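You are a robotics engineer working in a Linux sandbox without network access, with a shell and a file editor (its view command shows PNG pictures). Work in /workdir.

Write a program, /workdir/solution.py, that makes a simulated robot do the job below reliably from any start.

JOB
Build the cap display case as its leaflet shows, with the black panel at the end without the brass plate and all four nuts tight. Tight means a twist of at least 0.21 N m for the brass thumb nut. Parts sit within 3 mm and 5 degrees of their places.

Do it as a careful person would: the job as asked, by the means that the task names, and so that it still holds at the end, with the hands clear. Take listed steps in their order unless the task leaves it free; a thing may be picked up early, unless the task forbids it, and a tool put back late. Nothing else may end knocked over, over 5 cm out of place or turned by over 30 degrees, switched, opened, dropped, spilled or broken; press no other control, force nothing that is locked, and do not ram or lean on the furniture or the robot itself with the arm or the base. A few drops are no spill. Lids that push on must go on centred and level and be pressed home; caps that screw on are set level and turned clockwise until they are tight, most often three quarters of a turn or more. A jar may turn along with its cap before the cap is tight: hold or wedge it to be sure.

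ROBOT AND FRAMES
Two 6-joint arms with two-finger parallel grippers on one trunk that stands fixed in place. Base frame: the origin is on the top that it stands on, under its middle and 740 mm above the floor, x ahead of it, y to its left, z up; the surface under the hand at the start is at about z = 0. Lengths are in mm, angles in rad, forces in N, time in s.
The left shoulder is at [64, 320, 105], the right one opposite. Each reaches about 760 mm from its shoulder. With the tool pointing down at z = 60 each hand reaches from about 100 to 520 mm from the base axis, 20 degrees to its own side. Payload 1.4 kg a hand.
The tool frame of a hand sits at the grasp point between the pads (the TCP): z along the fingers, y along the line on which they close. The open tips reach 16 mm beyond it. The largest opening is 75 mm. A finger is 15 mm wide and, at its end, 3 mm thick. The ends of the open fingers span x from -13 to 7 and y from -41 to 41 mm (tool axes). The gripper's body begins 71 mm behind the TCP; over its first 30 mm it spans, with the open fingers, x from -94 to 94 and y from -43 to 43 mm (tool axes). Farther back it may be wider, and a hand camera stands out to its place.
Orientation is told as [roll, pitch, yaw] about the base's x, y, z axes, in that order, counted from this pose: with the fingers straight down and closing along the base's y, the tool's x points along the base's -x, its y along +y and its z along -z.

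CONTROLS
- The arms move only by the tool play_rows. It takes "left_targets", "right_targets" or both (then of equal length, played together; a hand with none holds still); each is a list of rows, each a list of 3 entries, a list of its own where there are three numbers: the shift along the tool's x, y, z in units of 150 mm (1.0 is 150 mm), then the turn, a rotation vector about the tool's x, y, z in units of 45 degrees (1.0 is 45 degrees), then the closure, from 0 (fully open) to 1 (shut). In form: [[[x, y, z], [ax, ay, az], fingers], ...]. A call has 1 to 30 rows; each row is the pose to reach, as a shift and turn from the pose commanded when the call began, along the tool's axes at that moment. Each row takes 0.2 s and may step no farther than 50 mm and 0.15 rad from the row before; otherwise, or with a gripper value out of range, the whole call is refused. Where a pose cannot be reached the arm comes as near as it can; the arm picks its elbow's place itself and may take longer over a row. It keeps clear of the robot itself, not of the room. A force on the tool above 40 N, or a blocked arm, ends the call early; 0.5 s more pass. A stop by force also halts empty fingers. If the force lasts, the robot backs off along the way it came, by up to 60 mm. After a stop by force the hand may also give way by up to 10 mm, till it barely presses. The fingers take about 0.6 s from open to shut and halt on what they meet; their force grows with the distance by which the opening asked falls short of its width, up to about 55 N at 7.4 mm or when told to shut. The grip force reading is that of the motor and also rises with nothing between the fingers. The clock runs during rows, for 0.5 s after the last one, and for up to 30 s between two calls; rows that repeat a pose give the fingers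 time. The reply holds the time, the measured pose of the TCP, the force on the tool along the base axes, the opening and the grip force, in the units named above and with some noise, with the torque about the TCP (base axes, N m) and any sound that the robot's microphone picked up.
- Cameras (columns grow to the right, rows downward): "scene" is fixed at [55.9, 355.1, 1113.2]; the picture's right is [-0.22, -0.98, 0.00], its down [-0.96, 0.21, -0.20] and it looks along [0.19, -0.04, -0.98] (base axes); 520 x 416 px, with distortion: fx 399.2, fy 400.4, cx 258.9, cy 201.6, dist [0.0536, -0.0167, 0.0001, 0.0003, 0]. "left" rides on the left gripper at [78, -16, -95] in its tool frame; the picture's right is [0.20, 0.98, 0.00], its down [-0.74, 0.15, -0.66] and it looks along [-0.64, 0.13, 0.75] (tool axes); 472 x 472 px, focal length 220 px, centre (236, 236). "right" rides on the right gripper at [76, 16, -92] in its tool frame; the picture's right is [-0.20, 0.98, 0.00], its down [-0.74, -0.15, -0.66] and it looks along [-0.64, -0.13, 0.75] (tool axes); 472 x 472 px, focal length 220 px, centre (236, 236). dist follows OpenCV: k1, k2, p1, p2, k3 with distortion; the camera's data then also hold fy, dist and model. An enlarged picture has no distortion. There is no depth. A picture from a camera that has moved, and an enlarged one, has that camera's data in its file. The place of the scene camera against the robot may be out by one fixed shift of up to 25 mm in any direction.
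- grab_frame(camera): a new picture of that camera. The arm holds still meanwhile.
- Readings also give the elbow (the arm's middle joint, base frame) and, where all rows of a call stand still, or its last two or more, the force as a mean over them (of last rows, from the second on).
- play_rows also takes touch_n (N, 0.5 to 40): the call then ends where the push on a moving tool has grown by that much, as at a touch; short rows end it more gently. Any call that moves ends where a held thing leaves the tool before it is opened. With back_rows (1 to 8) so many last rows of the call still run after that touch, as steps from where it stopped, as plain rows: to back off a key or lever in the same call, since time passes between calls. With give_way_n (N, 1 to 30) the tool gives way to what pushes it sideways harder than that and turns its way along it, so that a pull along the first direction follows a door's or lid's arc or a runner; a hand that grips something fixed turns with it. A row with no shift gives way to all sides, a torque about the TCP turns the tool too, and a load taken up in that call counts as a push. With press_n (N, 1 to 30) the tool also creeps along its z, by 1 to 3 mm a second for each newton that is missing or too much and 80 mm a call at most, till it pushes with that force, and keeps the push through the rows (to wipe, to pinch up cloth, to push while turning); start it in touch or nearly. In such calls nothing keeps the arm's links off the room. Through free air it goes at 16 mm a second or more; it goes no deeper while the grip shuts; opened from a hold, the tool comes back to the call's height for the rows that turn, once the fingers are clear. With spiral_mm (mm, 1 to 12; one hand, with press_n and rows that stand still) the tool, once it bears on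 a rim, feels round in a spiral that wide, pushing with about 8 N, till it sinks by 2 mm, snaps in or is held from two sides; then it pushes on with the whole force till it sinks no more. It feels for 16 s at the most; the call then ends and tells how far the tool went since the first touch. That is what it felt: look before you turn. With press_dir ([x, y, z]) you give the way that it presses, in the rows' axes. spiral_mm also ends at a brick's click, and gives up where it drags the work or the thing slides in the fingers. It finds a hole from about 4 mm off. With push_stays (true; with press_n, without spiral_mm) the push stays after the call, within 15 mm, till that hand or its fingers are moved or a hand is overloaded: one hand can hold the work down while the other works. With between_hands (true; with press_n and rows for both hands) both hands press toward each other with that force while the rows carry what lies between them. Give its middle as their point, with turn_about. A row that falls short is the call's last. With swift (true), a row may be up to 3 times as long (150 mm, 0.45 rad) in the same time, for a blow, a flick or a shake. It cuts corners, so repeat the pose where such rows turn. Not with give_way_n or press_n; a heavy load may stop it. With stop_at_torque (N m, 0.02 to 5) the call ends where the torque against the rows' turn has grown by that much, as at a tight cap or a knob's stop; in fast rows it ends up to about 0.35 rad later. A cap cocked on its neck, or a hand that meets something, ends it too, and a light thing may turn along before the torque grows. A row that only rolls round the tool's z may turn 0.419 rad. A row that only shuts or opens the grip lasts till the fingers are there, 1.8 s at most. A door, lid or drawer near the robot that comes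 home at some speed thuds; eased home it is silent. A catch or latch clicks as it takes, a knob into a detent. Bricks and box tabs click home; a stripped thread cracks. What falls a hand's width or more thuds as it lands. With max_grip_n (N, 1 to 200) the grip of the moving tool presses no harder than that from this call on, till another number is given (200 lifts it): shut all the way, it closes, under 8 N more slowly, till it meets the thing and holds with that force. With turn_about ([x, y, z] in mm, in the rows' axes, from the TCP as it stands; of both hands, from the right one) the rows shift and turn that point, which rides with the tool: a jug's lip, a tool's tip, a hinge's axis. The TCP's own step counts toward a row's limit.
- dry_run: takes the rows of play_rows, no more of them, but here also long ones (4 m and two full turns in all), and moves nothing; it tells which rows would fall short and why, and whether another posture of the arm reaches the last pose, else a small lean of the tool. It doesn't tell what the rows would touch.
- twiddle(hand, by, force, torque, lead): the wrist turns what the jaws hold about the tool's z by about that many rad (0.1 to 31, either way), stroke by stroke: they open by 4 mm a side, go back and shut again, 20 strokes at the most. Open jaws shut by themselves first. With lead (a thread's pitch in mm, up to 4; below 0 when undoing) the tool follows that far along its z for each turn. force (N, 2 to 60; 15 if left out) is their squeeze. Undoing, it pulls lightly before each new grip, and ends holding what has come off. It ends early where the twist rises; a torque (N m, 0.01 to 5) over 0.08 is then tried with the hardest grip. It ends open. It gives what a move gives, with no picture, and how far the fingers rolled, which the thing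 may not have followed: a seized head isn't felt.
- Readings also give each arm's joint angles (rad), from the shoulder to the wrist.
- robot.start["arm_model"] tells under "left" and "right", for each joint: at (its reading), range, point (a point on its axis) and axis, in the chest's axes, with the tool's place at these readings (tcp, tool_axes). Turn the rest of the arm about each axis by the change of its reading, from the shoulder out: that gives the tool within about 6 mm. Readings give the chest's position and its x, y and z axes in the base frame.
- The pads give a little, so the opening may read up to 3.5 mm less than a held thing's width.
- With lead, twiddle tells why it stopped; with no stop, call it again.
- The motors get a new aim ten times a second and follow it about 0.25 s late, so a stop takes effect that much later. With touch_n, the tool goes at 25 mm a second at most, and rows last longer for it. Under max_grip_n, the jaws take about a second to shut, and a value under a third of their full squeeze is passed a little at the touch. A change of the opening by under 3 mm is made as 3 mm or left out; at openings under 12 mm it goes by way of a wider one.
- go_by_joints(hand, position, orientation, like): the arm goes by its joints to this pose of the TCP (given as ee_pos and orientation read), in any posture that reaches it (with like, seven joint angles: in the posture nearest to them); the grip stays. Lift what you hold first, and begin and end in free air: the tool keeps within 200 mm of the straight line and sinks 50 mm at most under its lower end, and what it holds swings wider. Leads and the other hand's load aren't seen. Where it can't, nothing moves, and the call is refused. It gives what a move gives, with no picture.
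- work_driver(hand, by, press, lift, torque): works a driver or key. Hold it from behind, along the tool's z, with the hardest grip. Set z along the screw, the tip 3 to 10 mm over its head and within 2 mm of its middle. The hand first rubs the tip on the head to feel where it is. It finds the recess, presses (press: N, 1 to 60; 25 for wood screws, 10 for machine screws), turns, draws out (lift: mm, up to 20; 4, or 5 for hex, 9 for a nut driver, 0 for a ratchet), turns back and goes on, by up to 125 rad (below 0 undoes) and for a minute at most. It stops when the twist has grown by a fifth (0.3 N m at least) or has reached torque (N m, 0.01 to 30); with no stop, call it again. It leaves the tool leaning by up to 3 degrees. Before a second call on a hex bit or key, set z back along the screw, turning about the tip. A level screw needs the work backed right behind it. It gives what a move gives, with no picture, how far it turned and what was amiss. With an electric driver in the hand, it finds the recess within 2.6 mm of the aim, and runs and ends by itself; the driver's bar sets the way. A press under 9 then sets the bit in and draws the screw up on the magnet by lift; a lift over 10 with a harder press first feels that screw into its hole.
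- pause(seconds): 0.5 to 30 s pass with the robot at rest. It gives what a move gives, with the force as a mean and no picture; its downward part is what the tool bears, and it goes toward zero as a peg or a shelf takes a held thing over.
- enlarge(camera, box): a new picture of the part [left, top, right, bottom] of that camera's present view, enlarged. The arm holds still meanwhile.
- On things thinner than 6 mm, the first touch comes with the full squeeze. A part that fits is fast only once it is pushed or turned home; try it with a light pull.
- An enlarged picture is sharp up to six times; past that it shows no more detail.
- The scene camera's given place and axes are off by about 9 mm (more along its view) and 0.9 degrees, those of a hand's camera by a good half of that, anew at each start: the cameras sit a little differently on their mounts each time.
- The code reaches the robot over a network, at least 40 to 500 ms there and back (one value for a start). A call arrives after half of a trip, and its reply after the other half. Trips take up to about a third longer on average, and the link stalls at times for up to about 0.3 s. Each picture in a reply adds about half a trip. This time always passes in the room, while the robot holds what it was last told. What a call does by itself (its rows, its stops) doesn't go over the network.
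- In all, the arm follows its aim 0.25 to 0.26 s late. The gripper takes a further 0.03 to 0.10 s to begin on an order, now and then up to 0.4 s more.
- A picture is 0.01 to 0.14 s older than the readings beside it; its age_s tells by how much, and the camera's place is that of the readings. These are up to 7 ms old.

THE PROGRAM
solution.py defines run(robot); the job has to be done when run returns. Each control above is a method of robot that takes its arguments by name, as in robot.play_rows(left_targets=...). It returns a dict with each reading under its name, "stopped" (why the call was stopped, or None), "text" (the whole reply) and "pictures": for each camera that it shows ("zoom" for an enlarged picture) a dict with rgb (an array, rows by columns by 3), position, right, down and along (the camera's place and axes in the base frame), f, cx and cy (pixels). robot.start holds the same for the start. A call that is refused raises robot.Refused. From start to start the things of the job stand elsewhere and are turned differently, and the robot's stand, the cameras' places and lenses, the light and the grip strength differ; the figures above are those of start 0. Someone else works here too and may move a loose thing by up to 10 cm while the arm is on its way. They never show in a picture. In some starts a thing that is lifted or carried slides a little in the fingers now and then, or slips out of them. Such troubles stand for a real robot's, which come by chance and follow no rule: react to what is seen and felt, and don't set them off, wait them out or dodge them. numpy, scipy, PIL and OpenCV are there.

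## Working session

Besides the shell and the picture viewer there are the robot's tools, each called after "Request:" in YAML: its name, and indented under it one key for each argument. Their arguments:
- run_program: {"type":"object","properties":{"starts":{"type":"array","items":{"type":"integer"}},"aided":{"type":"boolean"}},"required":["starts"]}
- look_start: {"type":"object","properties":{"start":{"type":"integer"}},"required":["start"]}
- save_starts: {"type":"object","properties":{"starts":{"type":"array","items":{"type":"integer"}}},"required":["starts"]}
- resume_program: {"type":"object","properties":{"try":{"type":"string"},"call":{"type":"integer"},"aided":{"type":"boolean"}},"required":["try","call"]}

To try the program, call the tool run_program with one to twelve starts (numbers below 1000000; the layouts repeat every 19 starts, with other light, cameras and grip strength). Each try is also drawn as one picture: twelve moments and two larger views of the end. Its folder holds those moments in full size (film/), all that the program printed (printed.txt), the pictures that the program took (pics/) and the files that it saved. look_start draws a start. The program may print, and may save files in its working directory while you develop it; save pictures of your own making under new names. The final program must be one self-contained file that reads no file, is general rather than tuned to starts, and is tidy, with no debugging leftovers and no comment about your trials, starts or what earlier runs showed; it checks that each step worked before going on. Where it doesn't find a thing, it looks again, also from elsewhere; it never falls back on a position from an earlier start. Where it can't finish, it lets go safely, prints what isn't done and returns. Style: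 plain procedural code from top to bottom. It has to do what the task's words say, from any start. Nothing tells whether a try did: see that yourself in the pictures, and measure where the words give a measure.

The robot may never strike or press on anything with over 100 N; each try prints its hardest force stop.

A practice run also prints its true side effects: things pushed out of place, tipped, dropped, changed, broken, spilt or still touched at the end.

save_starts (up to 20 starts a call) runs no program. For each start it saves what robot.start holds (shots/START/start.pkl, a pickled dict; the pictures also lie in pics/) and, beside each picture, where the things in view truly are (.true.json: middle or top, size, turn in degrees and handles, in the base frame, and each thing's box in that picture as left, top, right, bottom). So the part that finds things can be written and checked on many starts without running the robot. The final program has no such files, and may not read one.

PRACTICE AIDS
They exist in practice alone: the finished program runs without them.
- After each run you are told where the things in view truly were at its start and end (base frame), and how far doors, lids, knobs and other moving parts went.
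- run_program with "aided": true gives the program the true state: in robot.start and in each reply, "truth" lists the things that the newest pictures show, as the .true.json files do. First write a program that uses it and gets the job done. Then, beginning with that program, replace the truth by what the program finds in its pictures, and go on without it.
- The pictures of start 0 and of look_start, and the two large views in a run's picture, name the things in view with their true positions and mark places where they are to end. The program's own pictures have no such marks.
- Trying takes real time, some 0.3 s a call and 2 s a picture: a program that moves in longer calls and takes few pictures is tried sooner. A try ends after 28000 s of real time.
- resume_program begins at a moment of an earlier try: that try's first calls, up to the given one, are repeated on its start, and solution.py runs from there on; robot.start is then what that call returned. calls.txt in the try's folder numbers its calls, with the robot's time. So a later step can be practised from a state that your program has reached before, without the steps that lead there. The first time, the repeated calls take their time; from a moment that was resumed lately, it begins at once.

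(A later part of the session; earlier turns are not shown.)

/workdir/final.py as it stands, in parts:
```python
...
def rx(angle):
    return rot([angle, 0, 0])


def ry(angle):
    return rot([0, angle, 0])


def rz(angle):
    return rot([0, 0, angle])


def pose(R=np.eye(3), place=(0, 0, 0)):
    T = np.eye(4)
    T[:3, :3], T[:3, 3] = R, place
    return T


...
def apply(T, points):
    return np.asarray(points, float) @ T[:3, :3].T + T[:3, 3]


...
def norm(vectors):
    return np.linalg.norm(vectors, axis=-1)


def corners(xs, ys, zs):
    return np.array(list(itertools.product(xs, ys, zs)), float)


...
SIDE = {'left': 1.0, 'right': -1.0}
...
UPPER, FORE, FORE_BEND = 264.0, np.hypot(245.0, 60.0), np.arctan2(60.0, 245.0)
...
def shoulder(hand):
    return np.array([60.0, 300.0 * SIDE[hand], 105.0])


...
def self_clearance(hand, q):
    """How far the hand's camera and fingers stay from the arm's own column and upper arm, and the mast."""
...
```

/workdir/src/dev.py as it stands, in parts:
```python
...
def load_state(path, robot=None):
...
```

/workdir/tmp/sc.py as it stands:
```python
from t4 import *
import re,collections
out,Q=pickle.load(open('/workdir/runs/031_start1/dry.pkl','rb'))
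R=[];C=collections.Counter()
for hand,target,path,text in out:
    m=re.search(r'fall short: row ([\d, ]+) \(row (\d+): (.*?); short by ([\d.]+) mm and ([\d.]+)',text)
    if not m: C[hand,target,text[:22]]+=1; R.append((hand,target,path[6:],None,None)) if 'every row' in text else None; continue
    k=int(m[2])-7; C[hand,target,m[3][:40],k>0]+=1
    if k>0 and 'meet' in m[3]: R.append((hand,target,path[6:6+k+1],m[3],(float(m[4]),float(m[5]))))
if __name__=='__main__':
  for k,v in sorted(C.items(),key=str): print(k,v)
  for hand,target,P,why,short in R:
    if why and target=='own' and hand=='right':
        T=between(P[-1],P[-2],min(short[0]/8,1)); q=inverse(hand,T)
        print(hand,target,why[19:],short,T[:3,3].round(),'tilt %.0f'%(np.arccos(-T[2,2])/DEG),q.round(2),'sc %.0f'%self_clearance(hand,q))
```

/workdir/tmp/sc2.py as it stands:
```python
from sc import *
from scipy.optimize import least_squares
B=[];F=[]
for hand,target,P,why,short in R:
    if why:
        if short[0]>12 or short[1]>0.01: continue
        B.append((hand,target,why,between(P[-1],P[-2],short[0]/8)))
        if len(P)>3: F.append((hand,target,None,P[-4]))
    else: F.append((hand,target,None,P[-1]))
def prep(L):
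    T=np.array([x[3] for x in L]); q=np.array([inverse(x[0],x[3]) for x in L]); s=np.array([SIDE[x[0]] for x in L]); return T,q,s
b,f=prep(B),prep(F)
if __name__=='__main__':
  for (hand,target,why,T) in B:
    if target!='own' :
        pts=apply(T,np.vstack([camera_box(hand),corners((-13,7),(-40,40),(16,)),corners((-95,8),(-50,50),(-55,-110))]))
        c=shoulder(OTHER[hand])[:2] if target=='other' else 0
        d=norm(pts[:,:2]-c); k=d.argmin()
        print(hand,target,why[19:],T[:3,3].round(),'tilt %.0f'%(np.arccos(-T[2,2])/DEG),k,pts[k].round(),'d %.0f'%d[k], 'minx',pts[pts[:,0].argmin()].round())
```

```bash
cd /workdir/tmp; cat > sc4.py <<'EOF'
from sc2 import *
def frames(hand,q):
    T = pose(rz(q[0]), shoulder(hand)) @ pose(ry(q[1]), (20, 0, 0))
    E = T @ pose(ry(q[2] - np.pi / 2), (0, 0, UPPER)); W=E @ pose(ry(q[3] - np.pi / 2), (245, 0, 60))
    return T,E,W,W@pose(rx(q[4]),(0,0,-74))
for (hand,target,why,T),q in zip(B,b[1]):
    if target=='own' and self_clearance(hand,q)>60:
        S,E,W,V=frames(hand,q); loc=lambda p:(rz(-q[0])@(p-shoulder(hand)*[1,1,0])).round()
        print(hand[0],'W',loc(W[:3,3]),'V',loc(V[:3,3]),'tcp',loc(T[:3,3]),'cam',loc(apply(T,(85,-17*SIDE[hand],-103))),'rail',loc(apply(T,(-42,-50,-80))),loc(apply(T,(-42,50,-80))),q.round(2))
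EOF
python3 sc4.py | sort -k12 | head -120 | awk 'NR%2' | cut -c1-190
```

```text
r W [123.  -0. 256.] V [126.  -0. 182.] tcp [126.   1.  10.] cam [  96. -105.   87.] rail [178.  15.  98.] [79. 27. 98.] [ 0.39 -0.55  2.66  1.    0.27  1.45]
r W [127.  -0. 274.] V [137.  -0. 201.] tcp [139.   3.  29.] cam [ 69. -84. 105.] rail [192.  -7. 117.] [105.  44. 117.] [-1.25 -0.56  2.59  0.97  0.24  1.02]
r W [130.  -0. 275.] V [138.   0. 202.] tcp [136.   4.  30.] cam [ 97. 104. 111.] rail [104. -41. 117.] [190.  10. 117.] [ 1.14 -0.54  2.58  0.99 -0.2  -1.03]
r W [132.   0. 283.] V [138.   0. 209.] tcp [136.   5.  37.] cam [116. 110. 118.] rail [ 97. -34. 125.] [191.   0. 125.] [ 0.82 -0.54  2.54  1.06 -0.22 -1.21]
l W [100.  -0. 268.] V [115.  -0. 196.] tcp [123.   8.  24.] cam [ 62. -89.  95.] rail [170. -13. 114.] [ 94.  52. 114.] [ 0.3  -0.7   2.66  0.96  0.24  0.83]
r W [103.  -0. 266.] V [118.  -0. 193.] tcp [115.   9.  22.] cam [ 30.  73. 105.] rail [109. -49. 107.] [159.  38. 110.] [ 0.96 -0.67  2.67  0.95 -0.07 -0.51]
l W [132.   0. 275.] V [135.   0. 201.] tcp [135.  -1.  29.] cam [ 133. -110.  107.] rail [188.  11. 117.] [ 89.  28. 117.] [ 0.64 -0.53  2.57  1.06  0.25  1.39]
r W [126.   0. 258.] V [130.  -0. 184.] tcp [130.  -2.  12.] cam [127. 109.  88.] rail [ 84. -30. 100.] [183. -12. 100.] [-0.06 -0.54  2.65  0.98 -0.27 -1.38]
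r W [115.  -0. 256.] V [124.  -0. 182.] tcp [122.  -3.  10.] cam [ 54. -88.  90.] rail [176.  -9.  98.] [90. 41. 98.] [-0.82 -0.59  2.68  0.94  0.2   1.04]
r W [130.   0. 278.] V [135.   0. 205.] tcp [136.  -3.  33.] cam [123. 108. 109.] rail [ 93. -34. 121.] [189.  -7. 121.] [-0.8  -0.55  2.57  1.05 -0.26 -1.29]
r W [102.   0. 222.] V [151.   0. 167.] tcp [229.  11.  13.] cam [96. 13. 34.] rail [212. -43. 100.] [201.  57. 102.] [ 0.69 -0.6   2.82  0.19  0.08  0.07]
r W [128.  -0. 275.] V [136.   0. 202.] tcp [129.  11.  30.] cam [ 82. 104. 116.] rail [104. -40. 117.] [185.  18. 117.] [-0.34 -0.55  2.58  1.   -0.15 -0.94]
r W [102.   0. 256.] V [142.   0. 194.] tcp [202.  16.  34.] cam [ 82. -35.  67.] rail [214. -24. 128.] [161.  60. 117.] [-0.71 -0.67  2.71  0.53  0.23  0.53]
r W [153.   0. 267.] V [162.   0. 194.] tcp [168.  19.  23.] cam [116. -87.  88.] rail [219.  13. 113.] [123.  43. 113.] [ 1.16 -0.41  2.54  0.89  0.35  1.24]
l W [135.  -0. 307.] V [140.  -0. 233.] tcp [122.  22.  63.] cam [ 49.  84. 158.] rail [105. -36. 147.] [182.  27. 147.] [ 1.05 -0.54  2.45  1.17 -0.07 -0.88]
r W [170.  -0. 263.] V [173.   0. 189.] tcp [157.  25.  20.] cam [125. 115. 115.] rail [132. -30. 103.] [218.  20. 103.] [ 1.17 -0.33  2.51  0.92 -0.08 -1.04]
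l W [125.  -0. 332.] V [122.  -0. 258.] tcp [119.  25.  88.] cam [147. -91. 149.] rail [168.  37. 178.] [ 69.  28. 178.] [-1.44 -0.59  2.37  1.4   0.41  1.67]
r W [143.   0. 269.] V [143.   0. 195.] tcp [111.  28.  28.] cam [ 56.  96. 131.] rail [110. -37. 109.] [175.  39. 109.] [-0.59 -0.47  2.57  1.04 -0.   -0.71]
r W [130.   0. 257.] V [133.   0. 183.] tcp [127.  29.  13.] cam [115. 123. 109.] rail [ 87. -19.  96.] [183.   9.  97.] [-0.31 -0.52  2.64  0.98 -0.08 -1.28]
l W [152.   0. 270.] V [152.   0. 196.] tcp [153.  31.  26.] cam [168. -90.  84.] rail [203.  34. 117.] [103.  36. 117.] [ 1.01 -0.42  2.54  1.02  0.44  1.55]
r W [147.   0. 254.] V [178.   0. 187.] tcp [213.  34.  22.] cam [104. -31.  66.] rail [241. -11. 110.] [180.  68. 114.] [-1.4  -0.42  2.61  0.52  0.35  0.57]
r W [145.  -0. 280.] V [143.   0. 206.] tcp [129.  35.  39.] cam [ 95. -81.  97.] rail [189.  26. 122.] [ 92.  47. 134.] [ 0.17 -0.47  2.52  1.11  0.46  1.34]
l W [113.  -0. 340.] V [113.   0. 266.] tcp [113.  38.  99.] cam [131. -85. 150.] rail [163.  39. 189.] [ 63.  38. 189.] [-1.37 -0.64  2.36  1.43  0.48  1.58]
l W [160.   0. 250.] V [191.  -0. 182.] tcp [222.  49.  20.] cam [125. -36.  59.] rail [248.  -9. 101.] [198.  75. 117.] [-1.16 -0.35  2.58  0.47  0.4   0.4 ]
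r W [139.  -0. 263.] V [133.  -0. 189.] tcp [123.  51.  25.] cam [117. -77.  68.] rail [176.  48. 113.] [ 77.  40. 117.] [-0.89 -0.48  2.6   1.11  0.56  1.66]
r W [115.  -0. 256.] V [118.  -0. 182.] tcp [115.  58.  20.] cam [ 81. -66.  59.] rail [169.  39. 106.] [ 70.  55. 113.] [-0.03 -0.6   2.68  1.02  0.6   1.38]
r W [159.   0. 265.] V [149.   0. 192.] tcp [137.  61.  32.] cam [145. -69.  65.] rail [189.  58. 121.] [ 90.  39. 121.] [ 0.67 -0.38  2.54  1.13  0.61  1.8 ]
l W [146.  -0. 284.] V [135.  -0. 211.] tcp [120.  67.  53.] cam [164. -57.  81.] rail [173.  61. 142.] [ 75.  41. 142.] [ 0.2  -0.47  2.51  1.27  0.65  1.83]
r W [137.   0. 249.] V [125.   0. 176.] tcp [111.  69.  20.] cam [120. -62.  46.] rail [164.  62. 108.] [ 66.  42. 108.] [-0.35 -0.47  2.65  1.12  0.67  1.82]
l W [165.  -0. 233.] V [141.  -0. 163.] tcp [100.  72.  12.] cam [143. -55.  29.] rail [168.  61.  89.] [ 71.  45. 108.] [-1.18 -0.28  2.61  1.14  0.68  1.79]
r W [150.  -0. 248.] V [132.   0. 176.] tcp [110.  73.  22.] cam [132. -58.  43.] rail [164.  67. 110.] [ 68.  38. 110.] [ 0.21 -0.39  2.62  1.17  0.68  1.96]
r W [159.  -0. 244.] V [150.  -0. 170.] tcp [136.  75.  16.] cam [129. -58.  39.] rail [192.  58. 101.] [ 93.  51. 107.] [ 0.57 -0.34  2.6   1.    0.71  1.66]
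r W [142.   0. 257.] V [143.   0. 183.] tcp [144.  82.  32.] cam [125. -50.  48.] rail [194.  57. 119.] [ 94.  59. 119.] [ 0.64 -0.45  2.61  0.97  0.76  1.55]
r W [150.   0. 236.] V [150.   0. 162.] tcp [151.  83.  11.] cam [133. -50.  27.] rail [201.  58.  98.] [101.  58.  98.] [ 0.65 -0.36  2.65  0.85  0.76  1.57]
l W [132.   0. 246.] V [118.   0. 174.] tcp [100.  90.  28.] cam [136. -39.  35.] rail [157.  68. 112.] [ 58.  54. 115.] [-1.13 -0.48  2.67  1.14  0.81  1.77]
r W [142.   0. 297.] V [124.   0. 225.] tcp [104.  97.  84.] cam [121. -37.  85.] rail [158.  75. 170.] [ 61.  51. 166.] [ 0.13 -0.5   2.47  1.42  0.84  1.95]
r W [168.   0. 269.] V [170.   0. 195.] tcp [161. -10.  23.] cam [147. 103.  96.] rail [124. -39. 115.] [219.  -8. 109.] [ 1.37 -0.35  2.5   0.96 -0.3  -1.24]
r W [119.  -0. 335.] V [120.   0. 261.] tcp [121. -13.  89.] cam [131. 102. 158.] rail [ 72. -30. 179.] [172. -23. 179.] [-0.49 -0.62  2.37  1.37 -0.34 -1.51]
l W [136.   0. 255.] V [139.   0. 181.] tcp [123. -14.  10.] cam [  90. -109.   99.] rail [184. -15.  93.] [99. 36. 97.] [-0.21 -0.48  2.63  0.95  0.14  1.02]
l W [144.   0. 303.] V [151.   0. 230.] tcp [133. -14.  59.] cam [ 67. -87. 151.] rail [189. -34. 144.] [128.  45. 144.] [ 1.1  -0.5   2.44  1.1   0.08  0.65]
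l W [128.   0. 308.] V [132.   0. 234.] tcp [105. -16.  65.] cam [ 42. -87. 161.] rail [164. -36. 147.] [104.  44. 149.] [ 0.47 -0.57  2.46  1.21  0.06  0.64]
r W [125.   0. 283.] V [132.  -0. 209.] tcp [137. -18.  38.] cam [124.  99. 104.] rail [ 91. -41. 128.] [188. -15. 128.] [ 0.   -0.57  2.56  1.06 -0.35 -1.29]
l W [131.  -0. 275.] V [136.  -0. 202.] tcp [112. -19.  32.] cam [ 51. -92. 128.] rail [171. -35. 115.] [108.  42. 115.] [-0.06 -0.53  2.57  1.04  0.05  0.69]
l W [146.   0. 255.] V [148.   0. 181.] tcp [148. -22.  10.] cam [127.  95.  74.] rail [ 99. -32. 100.] [199. -29. 100.] [ 1.03 -0.43  2.6   0.95 -0.39 -1.53]
r W [129.   0. 241.] V [160.   0. 174.] tcp [195. -24.   7.] cam [101.  60.  56.] rail [165. -64.  98.] [221.  19.  98.] [ 0.59 -0.49  2.69  0.51 -0.28 -0.54]
l W [180.   0. 255.] V [182.   0. 181.] tcp [161. -28.  13.] cam [ 119. -110.  111.] rail [223. -29.  95.] [144.  33.  95.] [ 1.39 -0.27  2.51  0.87  0.04  0.91]
r W [139.   0. 257.] V [141.   0. 183.] tcp [130. -29.  14.] cam [  80. -109.  111.] rail [189. -14.  97.] [96. 22. 97.] [ 0.82 -0.47  2.62  0.97  0.07  1.2 ]
r W [176.  -0. 247.] V [176.  -0. 173.] tcp [158. -34.   5.] cam [ 104. -106.  105.] rail [221. -22.  86.] [132.  23.  87.] [ 1.29 -0.27  2.54  0.86  0.03  1.11]
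r W [106.   0. 272.] V [119.   0. 199.] tcp [132. -39.  32.] cam [108.  84.  82.] rail [ 85. -54. 122.] [179. -21. 122.] [-0.04 -0.67  2.64  0.99 -0.47 -1.19]
l W [133.  -0. 242.] V [169.  -0. 177.] tcp [217. -42.  17.] cam [108.  31.  50.] rail [174. -70. 107.] [239.   5. 107.] [ 0.8  -0.47  2.68  0.42 -0.4  -0.61]
r W [131.   0. 271.] V [126.  -0. 197.] tcp [131. -45.  31.] cam [182.  68.  82.] rail [ 75. -24. 115.] [169. -57. 127.] [-0.26 -0.53  2.59  1.15 -0.51 -1.95]
r W [137.  -0. 271.] V [137.  -0. 197.] tcp [131. -46.  31.] cam [136.  81.  77.] rail [ 88. -48. 125.] [186. -35. 118.] [-0.63 -0.5   2.58  1.06 -0.53 -1.43]
r W [120.  -0. 259.] V [122.  -0. 185.] tcp [126. -48.  20.] cam [142.  78.  65.] rail [ 74. -43. 108.] [174. -43. 111.] [ 0.96 -0.57  2.66  1.03 -0.54 -1.57]
r W [144.  -0. 241.] V [180.  -0. 177.] tcp [223. -51.  18.] cam [125.  36.  48.] rail [191. -76. 113.] [244.   8. 100.] [ 1.23 -0.41  2.65  0.38 -0.42 -0.42]
r W [155.   0. 277.] V [138.  -0. 205.] tcp [117. -58.  45.] cam [176.  58.  78.] rail [ 74. -30. 134.] [169. -63. 134.] [-0.09 -0.42  2.51  1.29 -0.59 -1.98]
r W [118.   0. 248.] V [153.   0. 183.] tcp [192. -59.  26.] cam [100.  36.  53.] rail [158. -79. 122.] [217.   1. 107.] [ 1.72 -0.56  2.7   0.52 -0.48 -0.47]
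l W [140.   0. 263.] V [130.  -0. 189.] tcp [118. -67.  31.] cam [124.  65.  60.] rail [ 72. -42. 120.] [171. -59. 120.] [ 0.72 -0.47  2.59  1.15 -0.65 -1.79]
r W [121.   0. 275.] V [124.   0. 201.] tcp [128. -78.  47.] cam [138.  55.  68.] rail [ 77. -59. 135.] [177. -53. 135.] [-0.57 -0.59  2.6   1.09 -0.73 -1.5 ]
r W [143.   0. 280.] V [131.  -0. 207.] tcp [115. -83.  57.] cam [156.  45.  72.] rail [ 71. -49. 144.] [169. -67. 144.] [ 1.12 -0.48  2.53  1.27 -0.75 -1.82]
r W [154.  -0. 223.] V [137.  -0. 151.] tcp [117. -92.   7.] cam [162.  35.  12.] rail [ 75. -51.  92.] [172. -72.  92.] [-0.32 -0.31  2.68  1.   -0.82 -1.88]
```

```bash
cd /workdir/tmp; cat > sc3.py <<'EOF'
from sc2 import *
def seg(p,a,w,L): 
    t=np.clip(((p-a)*w).sum(-1),0,L); return norm(p-a-t[...,None]*w)
def box(p,c,h):
    d=abs(p-c)-h; return norm(np.maximum(d,0))+np.minimum(d.max(-1),0)
names='colr colh upr mastr footx foothx foothy footh beamx beamz beamhx beamhz'.split(); N=len(names)
B0=[(85,-17,-103,25),(-42,60,-80,20),(-42,-60,-80,20),(-42,0,-110,35),(-3,38,5,10),(-3,-38,5,10),(-42,0,-170,35),(-80,45,-60,15),(-80,-45,-60,15),(-5,50,-60,15),(-5,-50,-60,15),(40,-8,-125,20)]
x0=np.r_[45,105,35,20,60,40,100,30,20,20,20,20,np.ravel(B0)]
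def clear(x,d,parts=False):
    T,q,s=d; b=x[N:].reshape(-1,4)
    loc=b[None,:,:3]*np.stack([0*s+1,s,0*s+1],1)[:,None]
    p=np.einsum('nij,nbj->nbi',T[:,:3,:3],loc)+T[:,None,:3,3]
    base=np.stack([0*s+60,300*s,0*s],1)[:,None]; Z=np.array([0,0,1.])
    root=base+np.stack([20*np.cos(q[:,0]),20*np.sin(q[:,0]),0*s+105],1)[:,None]
    way=np.stack([np.sin(q[:,1])*np.cos(q[:,0]),np.sin(q[:,1])*np.sin(q[:,0]),np.cos(q[:,1])],1)[:,None]
    pa=np.dstack([p[...,0],abs(p[...,1]),p[...,2]])
    D=np.stack([seg(p,base,Z,x[1])-x[0],seg(p,base*[1,-1,1],Z,400)-x[0]-8,seg(p,root,way,264)-x[2],norm(p[...,:2])-x[3],box(pa,[x[4],300,0],x[5:8]),box(p,[x[8],0,x[9]],[x[10],400,x[11]])],-1)-b[None,:,3:]
    return D if parts else D.min((1,2))
def res(x): return np.r_[clear(x,b),np.minimum(clear(x,f),0),(x-x0)/np.r_[[20]*N,[5]*48]]
best=None; rng=np.random.default_rng(0)
for k in range(10):
    st=(x0 if best is None else best.x)+rng.normal(size=len(x0))*(8 if k else 0)
    r=least_squares(res,st,loss='soft_l1',f_scale=3,max_nfev=40); print(r.cost)
    if best is None or r.cost<best.cost: best=r
x=best.x
print(dict(zip(names,x[:N].round(1)))); print(x[N:].reshape(-1,4).round())
c=clear(x,b); D=clear(x,b,True)
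for t in 'own','other','mast':
    m=np.array([k[1]==t for k in B]); print(t,m.sum(),np.percentile(c[m],[0,5,25,50,75,95,99,100]).round(1))
print('free',np.percentile(clear(x,f),[0,2,5,25]))
print(collections.Counter(np.unravel_index(d.argmin(),d.shape) for d in D).most_common())
for k in np.argsort(-c)[:14]: print(B[k][:3],B[k][3][:3,3].round(),b[1][k].round(2),c[k].round(),np.unravel_index(D[k].argmin(),D[k].shape))
EOF
python3 sc3.py | sed 's/np.int64//g;s/np.float64//g'
```

```text
2074.769553551192
1617.3839699827668
1519.7153192509045
2148.1711962779277
1259.1845390734495
1238.576490594208
1192.0210000752509
1432.1542990346602
1222.6485190824756
1171.605193727856
{'colr': (34.2), 'colh': (105.0), 'upr': (46.0), 'mastr': (-11.4), 'footx': (57.6), 'foothx': (22.5), 'foothy': (100.4), 'footh': (57.9), 'beamx': (119.1), 'beamz': (73.5), 'beamhx': (119.1), 'beamhz': (-17.6)}
[[  83.  -17. -111.   19.]
 [ -12.  -22.  -57.   20.]
 [ -70.  -65.  -81.   17.]
 [ -42.   -3. -111.   36.]
 [  -8.   42.    2.   19.]
 [  -6.  -33.  -38.   20.]
 [ -41.    4. -170.   31.]
 [ -80.   45.  -60.   15.]
 [ -94.  -43.  -57.   15.]
 [ -10.   48.  -67.   20.]
 [  -6.  -51.  -48.   19.]
 [ -10.   -6.  -84.   20.]]
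own 300 [-8.9 -2.6 -0.8  0.4  1.6  4.1  5.5 11.7]
other 89 [-13.3  -2.1  -1.2  -0.1   1.2   2.2   3.9   6. ]
mast 101 [-2.  -1.5 -0.4  0.3  1.8  3.7 16.9 21.2]
free [-4.68 -1.93 -1.49 -0.08]
[(((1), (5)), 82), (((10), (5)), 79), (((0), (2)), 71), (((5), (5)), 62), (((9), (5)), 59), (((9), (2)), 26), (((11), (5)), 22), (((0), (5)), 17), (((0), (4)), 13), (((4), (5)), 11), (((10), (2)), 11), (((4), (2)), 9), (((8), (1)), 7), (((4), (4)), 6), (((10), (4)), 5), (((2), (1)), 3), (((0), (0)), 1), (((8), (4)), 1), (((10), (3)), 1), (((0), (3)), 1), (((2), (3)), 1), (((3), (3)), 1), (((6), (3)), 1)]
('right', 'mast', "the arm would meet the robot's body") [132.  -8. 127.] [ 1.61  0.17  1.7   1.45 -0.75 -1.82] 21.0 ((0), (3))
('left', 'mast', "the arm would meet the robot's body") [79. 56. 54.] [-1.48 -0.08  2.17  0.87  0.07  0.38] 17.0 ((5), (5))
('left', 'own', "the arm would meet the robot's body") [117. 453.  13.] [ 1.39 -0.27  2.51  0.87  0.04  0.91] 12.0 ((4), (4))
('right', 'own', "the arm would meet the robot's body") [  99. -436.   46.] [-1.29 -0.46  2.47  1.09  0.24  1.17] 11.0 ((5), (5))
('right', 'own', "the arm would meet the robot's body") [  89. -386.  126.] [-1.13 -0.68  2.25  1.45  0.07  0.54] 10.0 ((0), (2))
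('right', 'mast', "the arm would meet the robot's body") [87. 96. 66.] [ 1.49  0.49  1.44  1.07 -0.12 -0.64] 7.0 ((4), (5))
('left', 'other', 'the arm would meet the other arm') [ 186. -260.    6.] [-1.41  0.7   1.64 -0.14  0.26  0.19] 6.0 ((2), (1))
('right', 'mast', "the arm would meet the robot's body") [152.  95.  14.] [ 1.49  0.49  1.69  0.76 -0.58 -0.99] 6.0 ((9), (5))
('right', 'own', "the arm would meet the robot's body") [ 146. -434.   14.] [-0.88 -0.54  2.65  0.78 -0.31 -0.87] 5.0 ((9), (5))
('left', 'own', "the arm would meet the robot's body") [161. 333.  65.] [ 0.47 -0.57  2.46  1.21  0.06  0.64] 5.0 ((9), (2))
('left', 'own', "the arm would meet the robot's body") [125. 455.  11.] [ 0.65 -0.35  2.65  0.88  0.77  1.62] 5.0 ((9), (5))
('right', 'own', "the arm would meet the robot's body") [ 192. -320.   77.] [ 0.57 -1.01  2.64  1.16 -0.77 -1.1 ] 5.0 ((9), (2))
('right', 'own', "the arm would meet the robot's body") [ 157. -498.   40.] [-1.49 -0.54  2.68  0.49  0.7   0.87] 5.0 ((0), (4))
('left', 'own', "the arm would meet the robot's body") [165. 377.  19.] [ 0.05 -0.77  2.77  0.93  0.65  1.  ] 5.0 ((1), (5))
```

```bash
cd /workdir/tmp; python3 - <<'EOF'
s=open('sc3.py').read()
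s=s.replace("[x[10],400,x[11]]","[abs(x[10]),400,abs(x[11])]").replace("np.minimum(clear(x,f),0)","np.minimum(clear(x,f)-4,0)").replace("-b[None,:,3:]","-abs(b[None,:,3:])").replace('range(10)','range(24)')
open('sc3.py','w').write(s+"np.save('scx.npy',x)\n")
EOF
python3 sc3.py | sed 's/np.int64//g;s/np.float64//g' | tail -42
```

```text
3211.8677172936136
3302.735875138217
3320.699172635096
3667.6132957503814
3128.4696288684518
3629.5826106475206
4800.909307460631
3770.0518876264296
3190.6597471405485
3316.6576237043705
{'colr': (53.5), 'colh': (108.4), 'upr': (57.5), 'mastr': (23.5), 'footx': (63.3), 'foothx': (43.0), 'foothy': (104.0), 'footh': (70.4), 'beamx': (59.5), 'beamz': (64.1), 'beamhx': (27.9), 'beamhz': (-0.0)}
[[  84.  -17. -114.    6.]
 [  -3.   54.  -63.    5.]
 [ -42.  -55.  -27.   -0.]
 [ -48.    9.  -97.   21.]
 [  -2.   43.  -19.   -2.]
 [  -3.  -55.  -36.   -1.]
 [ -45.   25. -170.   16.]
 [ -85.   39.  -65.   21.]
 [ -83.  -63.  -63.   -2.]
 [   0.  -15.  -46.    3.]
 [  -1.  -54.  -62.    3.]
 [  44.  -11. -118.   -3.]]
own 300 [-11.5  -4.1  -1.1   0.3   1.8   5.9  10.6  12.3]
other 89 [-23.   -7.3  -1.9   0.8   3.5   6.    6.6   7.5]
mast 101 [-16.1  -3.2  -0.5   1.3   3.3  16.3  20.1  20.4]
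free [-18.38  -2.91  -1.     4.37]
[(((0), (2)), 100), (((1), (2)), 47), (((10), (2)), 34), (((0), (4)), 32), (((10), (5)), 28), (((9), (5)), 26), (((5), (4)), 24), (((8), (1)), 24), (((5), (5)), 21), (((0), (5)), 19), (((1), (4)), 15), (((11), (5)), 13), (((4), (4)), 12), (((11), (2)), 11), (((0), (3)), 11), (((4), (2)), 10), (((2), (4)), 9), (((2), (5)), 9), (((10), (4)), 9), (((0), (0)), 3), (((7), (5)), 3), (((6), (2)), 3), (((1), (5)), 3), (((8), (3)), 3), (((9), (4)), 2), (((2), (1)), 2), (((10), (1)), 2), (((7), (1)), 2), (((10), (3)), 2), (((2), (2)), 1), (((5), (2)), 1), (((7), (4)), 1), (((5), (1)), 1), (((11), (4)), 1), (((5), (3)), 1), (((2), (3)), 1), (((11), (3)), 1), (((7), (3)), 1), (((3), (3)), 1), (((6), (3)), 1)]
('right', 'mast', "the arm would meet the robot's body") [168.  15.  19.] [ 1.29  0.24  1.98  0.78 -0.34 -1.13] 20.0 ((0), (3))
('left', 'mast', "the arm would meet the robot's body") [79. 56. 54.] [-1.48 -0.08  2.17  0.87  0.07  0.38] 20.0 ((5), (3))
('left', 'mast', "the arm would meet the robot's body") [146. -93.  32.] [-1.4   0.3   1.87  0.57  0.3   0.83] 18.0 ((0), (3))
('left', 'mast', "the arm would meet the robot's body") [164. -57.  37.] [-1.4   0.27  1.89  0.71  0.47  1.02] 18.0 ((0), (3))
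('left', 'mast', "the arm would meet the robot's body") [167.  40.  27.] [-1.28  0.04  2.17  0.81  0.42  1.3 ] 18.0 ((0), (3))
('left', 'mast', "the arm would meet the robot's body") [137. -12.   6.] [-1.35  0.27  1.99  0.85  0.3   1.42] 16.0 ((0), (3))
('left', 'mast', "the arm would meet the robot's body") [143.  45.  27.] [-1.29  0.02  2.19  0.83  0.29  1.21] 15.0 ((0), (3))
('right', 'mast', "the arm would meet the robot's body") [153.  -4.  30.] [ 1.3   0.13  2.05  0.77 -0.28 -0.97] 12.0 ((0), (3))
('right', 'own', "the arm would meet the robot's body") [ 157. -498.   40.] [-1.49 -0.54  2.68  0.49  0.7   0.87] 12.0 ((0), (4))
('right', 'mast', "the arm would meet the robot's body") [162.  65.  21.] [ 1.37  0.29  1.92  0.58 -0.35 -0.77] 12.0 ((0), (5))
('left', 'own', "the arm would meet the robot's body") [139. 429.  33.] [ 0.73 -0.81  2.71  0.84  0.45  0.79] 12.0 ((1), (4))
('right', 'own', "the arm would meet the robot's body") [  89. -386.  126.] [-1.13 -0.68  2.25  1.45  0.07  0.54] 11.0 ((0), (2))
('right', 'own', "the arm would meet the robot's body") [  99. -436.   46.] [-1.29 -0.46  2.47  1.09  0.24  1.17] 11.0 ((10), (2))
('left', 'own', "the arm would meet the robot's body") [117. 453.  13.] [ 1.39 -0.27  2.51  0.87  0.04  0.91] 9.0 ((1), (4))
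```

```bash
cd /workdir/tmp; cat > sc5.py <<'EOF'
from sc2 import *
def seg(p,a,w,L): 
    t=np.clip(((p-a)*w).sum(-1),0,L); return norm(p-a-t[...,None]*w)
def box(p,c,h):
    d=abs(p-c)-h; return norm(np.maximum(d,0))+np.minimum(d.max(-1),0)
names='upr otherr mastr mastx footx footy footh beamx rail fing camr railz'.split()
x0=np.r_[57,60,40,0,106,404,70,88,56,42,8,-62]
def clear(x,d,parts=False):
    T,q,s=d
    b=np.vstack([[(85,-17,-110),(45,-10,-118)],corners((-85,0),(-x[8],0,x[8]),(x[11],)),corners((-3,),(-x[9],x[9]),(10,-25))])
    r=np.r_[x[10],np.zeros(len(b)-1)]
    loc=b[None,:,:3]*np.stack([0*s+1,s,0*s+1],1)[:,None]
    p=np.einsum('nij,nbj->nbi',T[:,:3,:3],loc)+T[:,None,:3,3]
    base=np.stack([0*s+60,300*s,0*s],1)[:,None]; Z=np.array([0,0,1.])
    root=base+np.stack([20*np.cos(q[:,0]),20*np.sin(q[:,0]),0*s+105],1)[:,None]
    way=np.stack([np.sin(q[:,1])*np.cos(q[:,0]),np.sin(q[:,1])*np.sin(q[:,0]),np.cos(q[:,1])],1)[:,None]
    pa=np.dstack([p[...,0],abs(p[...,1]),p[...,2]])
    D=np.stack([seg(p,base*[1,-1,1],Z,400)-x[1],seg(p,root,way,264)-x[0],norm(p[...,:2]-[x[3],0])-x[2],box(pa,[0,300,0],[x[4],x[5]-300,x[6]]),box(p,0,[x[7],300,x[6]])],-1)-r[None,:,None]
    return D if parts else D.min((1,2))
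def res(x): return np.r_[clear(x,b),np.minimum(clear(x,f)-4,0),(x-x0)/10]
x=least_squares(res,x0,loss='soft_l1',f_scale=3).x
print(dict(zip(names,x.round(1))))
c=clear(x,b); D=clear(x,b,True)
for t in 'own','other','mast':
    m=np.array([k[1]==t for k in B]); print(t,m.sum(),np.percentile(c[m],[0,5,25,50,75,95,99,100]).round(1))
print('free',np.percentile(clear(x,f),[0,2,5,25]))
print(collections.Counter(np.unravel_index(d.argmin(),d.shape) for d in D).most_common())
for k in np.argsort(-c)[:14]: print(B[k][:2],B[k][3][:3,3].round(),b[1][k].round(2),c[k].round(),np.unravel_index(D[k].argmin(),D[k].shape))
EOF
python3 sc5.py | sed 's/np.int64//g;s/np.float64//g'
```

```text
{'upr': (60.1), 'otherr': (67.9), 'mastr': (18.2), 'mastx': (41.0), 'footx': (109.2), 'footy': (415.4), 'footh': (68.2), 'beamx': (9.5), 'rail': (55.6), 'fing': (36.6), 'camr': (3.8), 'railz': (-60.2)}
own 300 [-22.   -6.3  -1.5   0.2   2.1   5.6   9.3  11.1]
other 89 [-24.1 -11.7  -2.9   0.6   4.3  11.4  16.4  22.5]
mast 101 [-16.2  -9.9  -3.    3.9  11.5  17.3  27.6  31.4]
free [-14.01  -8.2   -1.45   8.1 ]
[(((0), (1)), 104), (((0), (3)), 48), (((7), (1)), 47), (((5), (1)), 36), (((2), (0)), 31), (((0), (2)), 30), (((5), (3)), 27), (((5), (2)), 22), (((2), (2)), 17), (((7), (3)), 16), (((1), (1)), 14), (((11), (3)), 11), (((8), (3)), 11), (((0), (4)), 11), (((9), (3)), 8), (((10), (3)), 7), (((1), (2)), 7), (((5), (0)), 6), (((3), (2)), 6), (((11), (1)), 5), (((6), (2)), 4), (((8), (1)), 3), (((2), (3)), 2), (((3), (0)), 2), (((8), (2)), 2), (((7), (2)), 2), (((9), (2)), 2), (((1), (4)), 2), (((4), (2)), 2), (((8), (4)), 2), (((1), (3)), 1), (((10), (1)), 1), (((8), (0)), 1)]
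('right', 'mast') [185. -64.  14.] [ 1.38 -0.01  2.36  0.64 -0.71 -1.24] 31.0 ((0), (2))
('left', 'mast') [ 65. -54.  19.] [-1.46  0.43  1.72  0.96  0.03  1.03] 28.0 ((7), (2))
('left', 'mast') [ 80. -60.  21.] [-1.52  0.36  1.8   0.86  0.25  1.1 ] 28.0 ((7), (2))
('right', 'mast') [87. 96. 66.] [ 1.49  0.49  1.44  1.07 -0.12 -0.64] 25.0 ((0), (2))
('left', 'other') [147. -59.  27.] [-1.43  0.06  2.3   0.11  0.31  0.37] 23.0 ((0), (2))
('left', 'mast') [128. -99.   9.] [-1.42  0.48  1.67  0.75  0.22  0.75] 21.0 ((0), (4))
('left', 'mast') [79. 56. 54.] [-1.48 -0.08  2.17  0.87  0.07  0.38] 17.0 ((8), (2))
('left', 'mast') [137. -12.   6.] [-1.35  0.27  1.99  0.85  0.3   1.42] 16.0 ((1), (2))
('left', 'mast') [146. -93.  32.] [-1.4   0.3   1.87  0.57  0.3   0.83] 16.0 ((0), (2))
('right', 'mast') [176.  36.  16.] [ 1.44  0.04  2.45 -0.07 -0.58 -0.56] 16.0 ((0), (2))
('left', 'mast') [92. 38. 24.] [-1.42  0.07  2.15  0.89  0.2   1.24] 16.0 ((5), (2))
('left', 'mast') [191. -28.   6.] [-1.33  0.13  2.27  0.23  0.46  0.66] 16.0 ((0), (2))
('left', 'mast') [88. 63. 19.] [-1.51 -0.2   2.44  0.58  0.22  0.57] 16.0 ((0), (4))
('left', 'mast') [143.  45.  27.] [-1.29  0.02  2.19  0.83  0.29  1.21] 16.0 ((0), (2))
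```

```bash
cd /workdir/tmp; cat > fl.py <<'EOF'
from t4 import *
seen=set()
for f in sorted(glob.glob('/workdir/runs/02[789]_*/state1.pkl')):
    st=int(f.split('start')[1].split('/')[0])
    job=load_state(f)[0]
    print(st,st%19,(job['left']['fault'][6:12]*1000).round(),(job['right']['fault'][6:12]*1000).round())
EOF
python3 fl.py | sort -k2 -n; grep -h settle ../runs/030_*/out.txt | tail -8 | cut -c1-250; python3 t4.py
```

```text
19 0 [ 0. 11. -9. 20.  7. 36.] [  0.  -4.  -0. -55.  -2.  -4.]
1 1 [  0.  -1.  -1. -42. -39. -17.] [ -0.   9.  -3. -12. -23.  24.]
20 1 [  0.   0.  -7. -38. -39.  -6.] [ -0.  10.  -1. -13. -24.  19.]
21 2 [  0.   0.   4.   7.  -1. -32.] [  0.   5.  -4.  23. -14.  54.]
3 3 [ -0.  -3.  -3. -22.  -1.  -2.] [-0. 11.  4. 67. 18. 39.]
23 4 [  0.  -8.  16. -85.   1. -29.] [ -0.   7.  -2. -39. -29.  -9.]
24 5 [  0.   4.  -4. -17. -16.   9.] [  0.   7.  -5. -29.  21. -32.]
5 5 [  0.   4.  -9. -13. -15.  12.] [ -0.   7.  -7. -26.  21. -36.]
6 6 [ -0.   3.   0. -17. -32.  17.] [ -0.   8.  -8.  24. -50. -48.]
26 7 [  0.   3.   6. -58.  33.  -5.] [  0.  10.  -2.  47. -79.  39.]
7 7 [ -0.   2.  11. -63.  35.   2.] [  0.   8.   3.  45. -82.  35.]
8 8 [ -0.   5.   7.  47. -29.  13.] [  0.   3.  -2.  30. -11.  13.]
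28 9 [-0. 12.  7. 48. -4. 28.] [  0.   7.   3.  57.   2. -16.]
9 9 [ 0. 11.  8. 49. -7. 27.] [  0.  10.  -6.  61.   3. -23.]
10 10 [ -0.   5.   2. -64.  28.  12.] [  0.   8.  -5. -57.  -1. -20.]
29 10 [  0.   8.   0. -63.  26.   4.] [  0.   8.  -6. -58.  -1. -26.]
11 11 [ 0. -2.  0. 25. 23. 26.] [  0.   4. -10.  34.   9. -30.]
12 12 [ -0.   6.  -3. -18.  -7. -41.] [  0.   7.   2.   8. -49. -26.]
33 14 [ -0.  -6.   7.  32. -20.  11.] [  0.  10.  -1. -55.  13.  27.]
35 16 [ -0.  12.  -5.  10. -14.  35.] [ -0.  -5.  11.  49. -18. -28.]
36 17 [ -0.   3.   6.  24. -37.  15.] [  0.   7.   1.  54. -41.  18.]
[1343] settle 3 [[ 1.69 -2.33 -1.38]] aim [ -222.   503.   707.  1502.  -698. -1057.] off [ -2.96  -7.77  23.67 -23.75  -1.71   4.23] bias [ -3.31   4.13 -14.27  58.79   0.16   1.38] [3.4 0.1 1.4] [-0.13 -0.11  0.12]
[1344] settle 4 [[ 5.07 -2.06  2.66]] aim [ -222.   503.   707.  1502.  -698. -1057.] off [ -2.96 -13.32  19.12 -31.38   2.32   6.04] bias [ -3.31   6.89 -23.72  77.79   0.16   0.75] [-2.8  0.5 -1.6] [-0.05 -0.16  0.  ]
[1345] settle 5 [[10.2  -3.24  3.63]] aim [ -222.   503.   707.  1502.  -698. -1057.] off [ -2.96   0.04  -1.85 -32.74   1.79  -0.62] bias [ -3.31  17.54 -39.02 102.9    0.16  -4.08] [-3.6 -0.8 -3.4] [-0.04 -0.19  0.  ]
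[1349] settle 0 [[-1.52 -0.57  1.78]] aim [ 609. -585. 2209.  707. -399. -503.] off [  5.32 -10.46   1.02   4.    -6.02  -0.15] bias [ -9.54  -1.91  -2.7  -11.76   5.87   8.01] [ 0.2  0.2 -0.5] [-0.02  0.05 -0.02]
[1350] settle 1 [[-0.87  0.73  1.38]] aim [ 609. -585. 2209.  707. -399. -503.] off [ 2.11 -9.82  3.33 -3.32  3.46  1.58] bias [-13.8    6.45  -3.51 -14.96  10.69   8.13] [-0.7 -0.5 -0.7] [-0.04  0.04  0.  ]
[1351] settle 2 [[ 0.09  0.76 -2.21]] aim [ 609. -585. 2209.  707. -399. -503.] off [ 0.82  5.17  3.3  -2.86  2.26 -0.47] bias [-13.8    6.45  -3.51 -14.96   7.92   6.87] [-1.7  0.  -1.3] [-0.01  0.01 -0.01]
[1352] settle 3 [[ 0.27  0.09 -2.32]] aim [ 609. -585. 2209.  707. -399. -503.] off [-2.57  4.16  4.27 -3.51  3.98  1.32] bias [-13.8    6.45  -3.51 -14.96   6.11   6.87] [-0.3  0.7 -1.8] [ 0.   -0.01  0.  ]
[1353] settle 4 [[ 0.18 -0.47 -1.91]] aim [ 609. -585. 2209.  707. -399. -503.] off [-2.57  1.99  4.6  -2.86  1.36  0.64] bias [-13.8    6.45  -3.51 -14.96   2.92   6.19] [ 0.9  0.2 -2.6] [ 0.01 -0.05  0.05]
3 watch leeway [np.float64(0.2), np.float64(0.21)] 0.30/t54/z-44/p0/g[32] 0.03/t33/z-44/p24/g[] 0.31/t39/z-44/p0/g[32] 0.17/t33/z-20/p0/g[32] 0.21/t36/x-20/z-26/g[32] 0.08/t48/x0/z-16/g[20] 0.07/t52/x40/z-26/g[32] 0.18/t36/x40/z-26/g[32] 5s
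6 watch leeway [np.float64(0.21), np.float64(0.17)] 0.14/t51/z-32/p0/g[14] 0.04/t36/z-44/p24/g[20] 0.15/t36/z-20/p0/g[32] 0.18/t33/z-20/p0/g[32] 0.22/t36/x-20/z-26/g[32] 0.08/t48/x0/z-16/g[22] 0.07/t52/x40/z-26/g[32] 0.18/t36/x40/z-26/g[32] 5s
7 watch leeway [np.float64(0.19), np.float64(0.08)] 0.30/t54/z-44/p0/g[32] 0.02/t42/z-44/p32/g[30] 0.31/t39/z-44/p0/g[32] 0.30/t39/z-44/p0/g[32] 0.16/t32/x0/z-16/g[32] 0.07/t48/x0/z-16/g[18] 0.07/t56/x40/z-16/g[32] 0.17/t36/x40/z-26/g[32] 7s
9 watch leeway [np.float64(0.28), np.float64(0.21)] 0.30/t54/z-44/p0/g[32] 0.07/t42/z-44/p24/g[32] 0.31/t39/z-44/p0/g[32] 0.30/t33/z-32/p0/g[32] 0.25/t36/x-20/z-16/g[32] 0.08/t48/x0/z-16/g[18] 0.10/t44/x40/z-26/g[22] 0.22/t32/x40/z-26/g[32] 6s
10 watch leeway [np.float64(0.18), np.float64(0.09)] 0.28/t54/z-32/p0/g[28] -0.00/t36/z-44/p24/g[] 0.31/t39/z-44/p0/g[32] 0.28/t42/z-44/p0/g[32] 0.14/t32/x-20/z-26/g[32] 0.06/t52/x0/z-16/g[28] 0.08/t52/x40/z-26/g[32] 0.16/t36/x40/z-26/g[32] 7s
11 watch leeway [np.float64(0.25), np.float64(0.17)] 0.21/t51/z-44/p0/g[24] 0.07/t39/z-32/p24/g[26] 0.28/t39/z-20/p0/g[32] 0.23/t39/z-44/p0/g[32] 0.17/t32/x-20/z-26/g[32] 0.08/t44/x0/z-26/g[20] 0.09/t48/x40/z-26/g[26] 0.18/t36/x40/z-26/g[32] 6s
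12 watch leeway [np.float64(0.22), np.float64(0.13)] 0.18/t51/z-44/p0/g[22] 0.02/t42/z-44/p32/g[30] 0.31/t39/z-44/p0/g[32] 0.30/t39/z-44/p0/g[32] 0.16/t28/x0/z-26/g[32] 0.06/t48/x0/z-16/g[16] 0.08/t48/x40/z-26/g[22] 0.18/t36/x40/z-26/g[32] 6s
```

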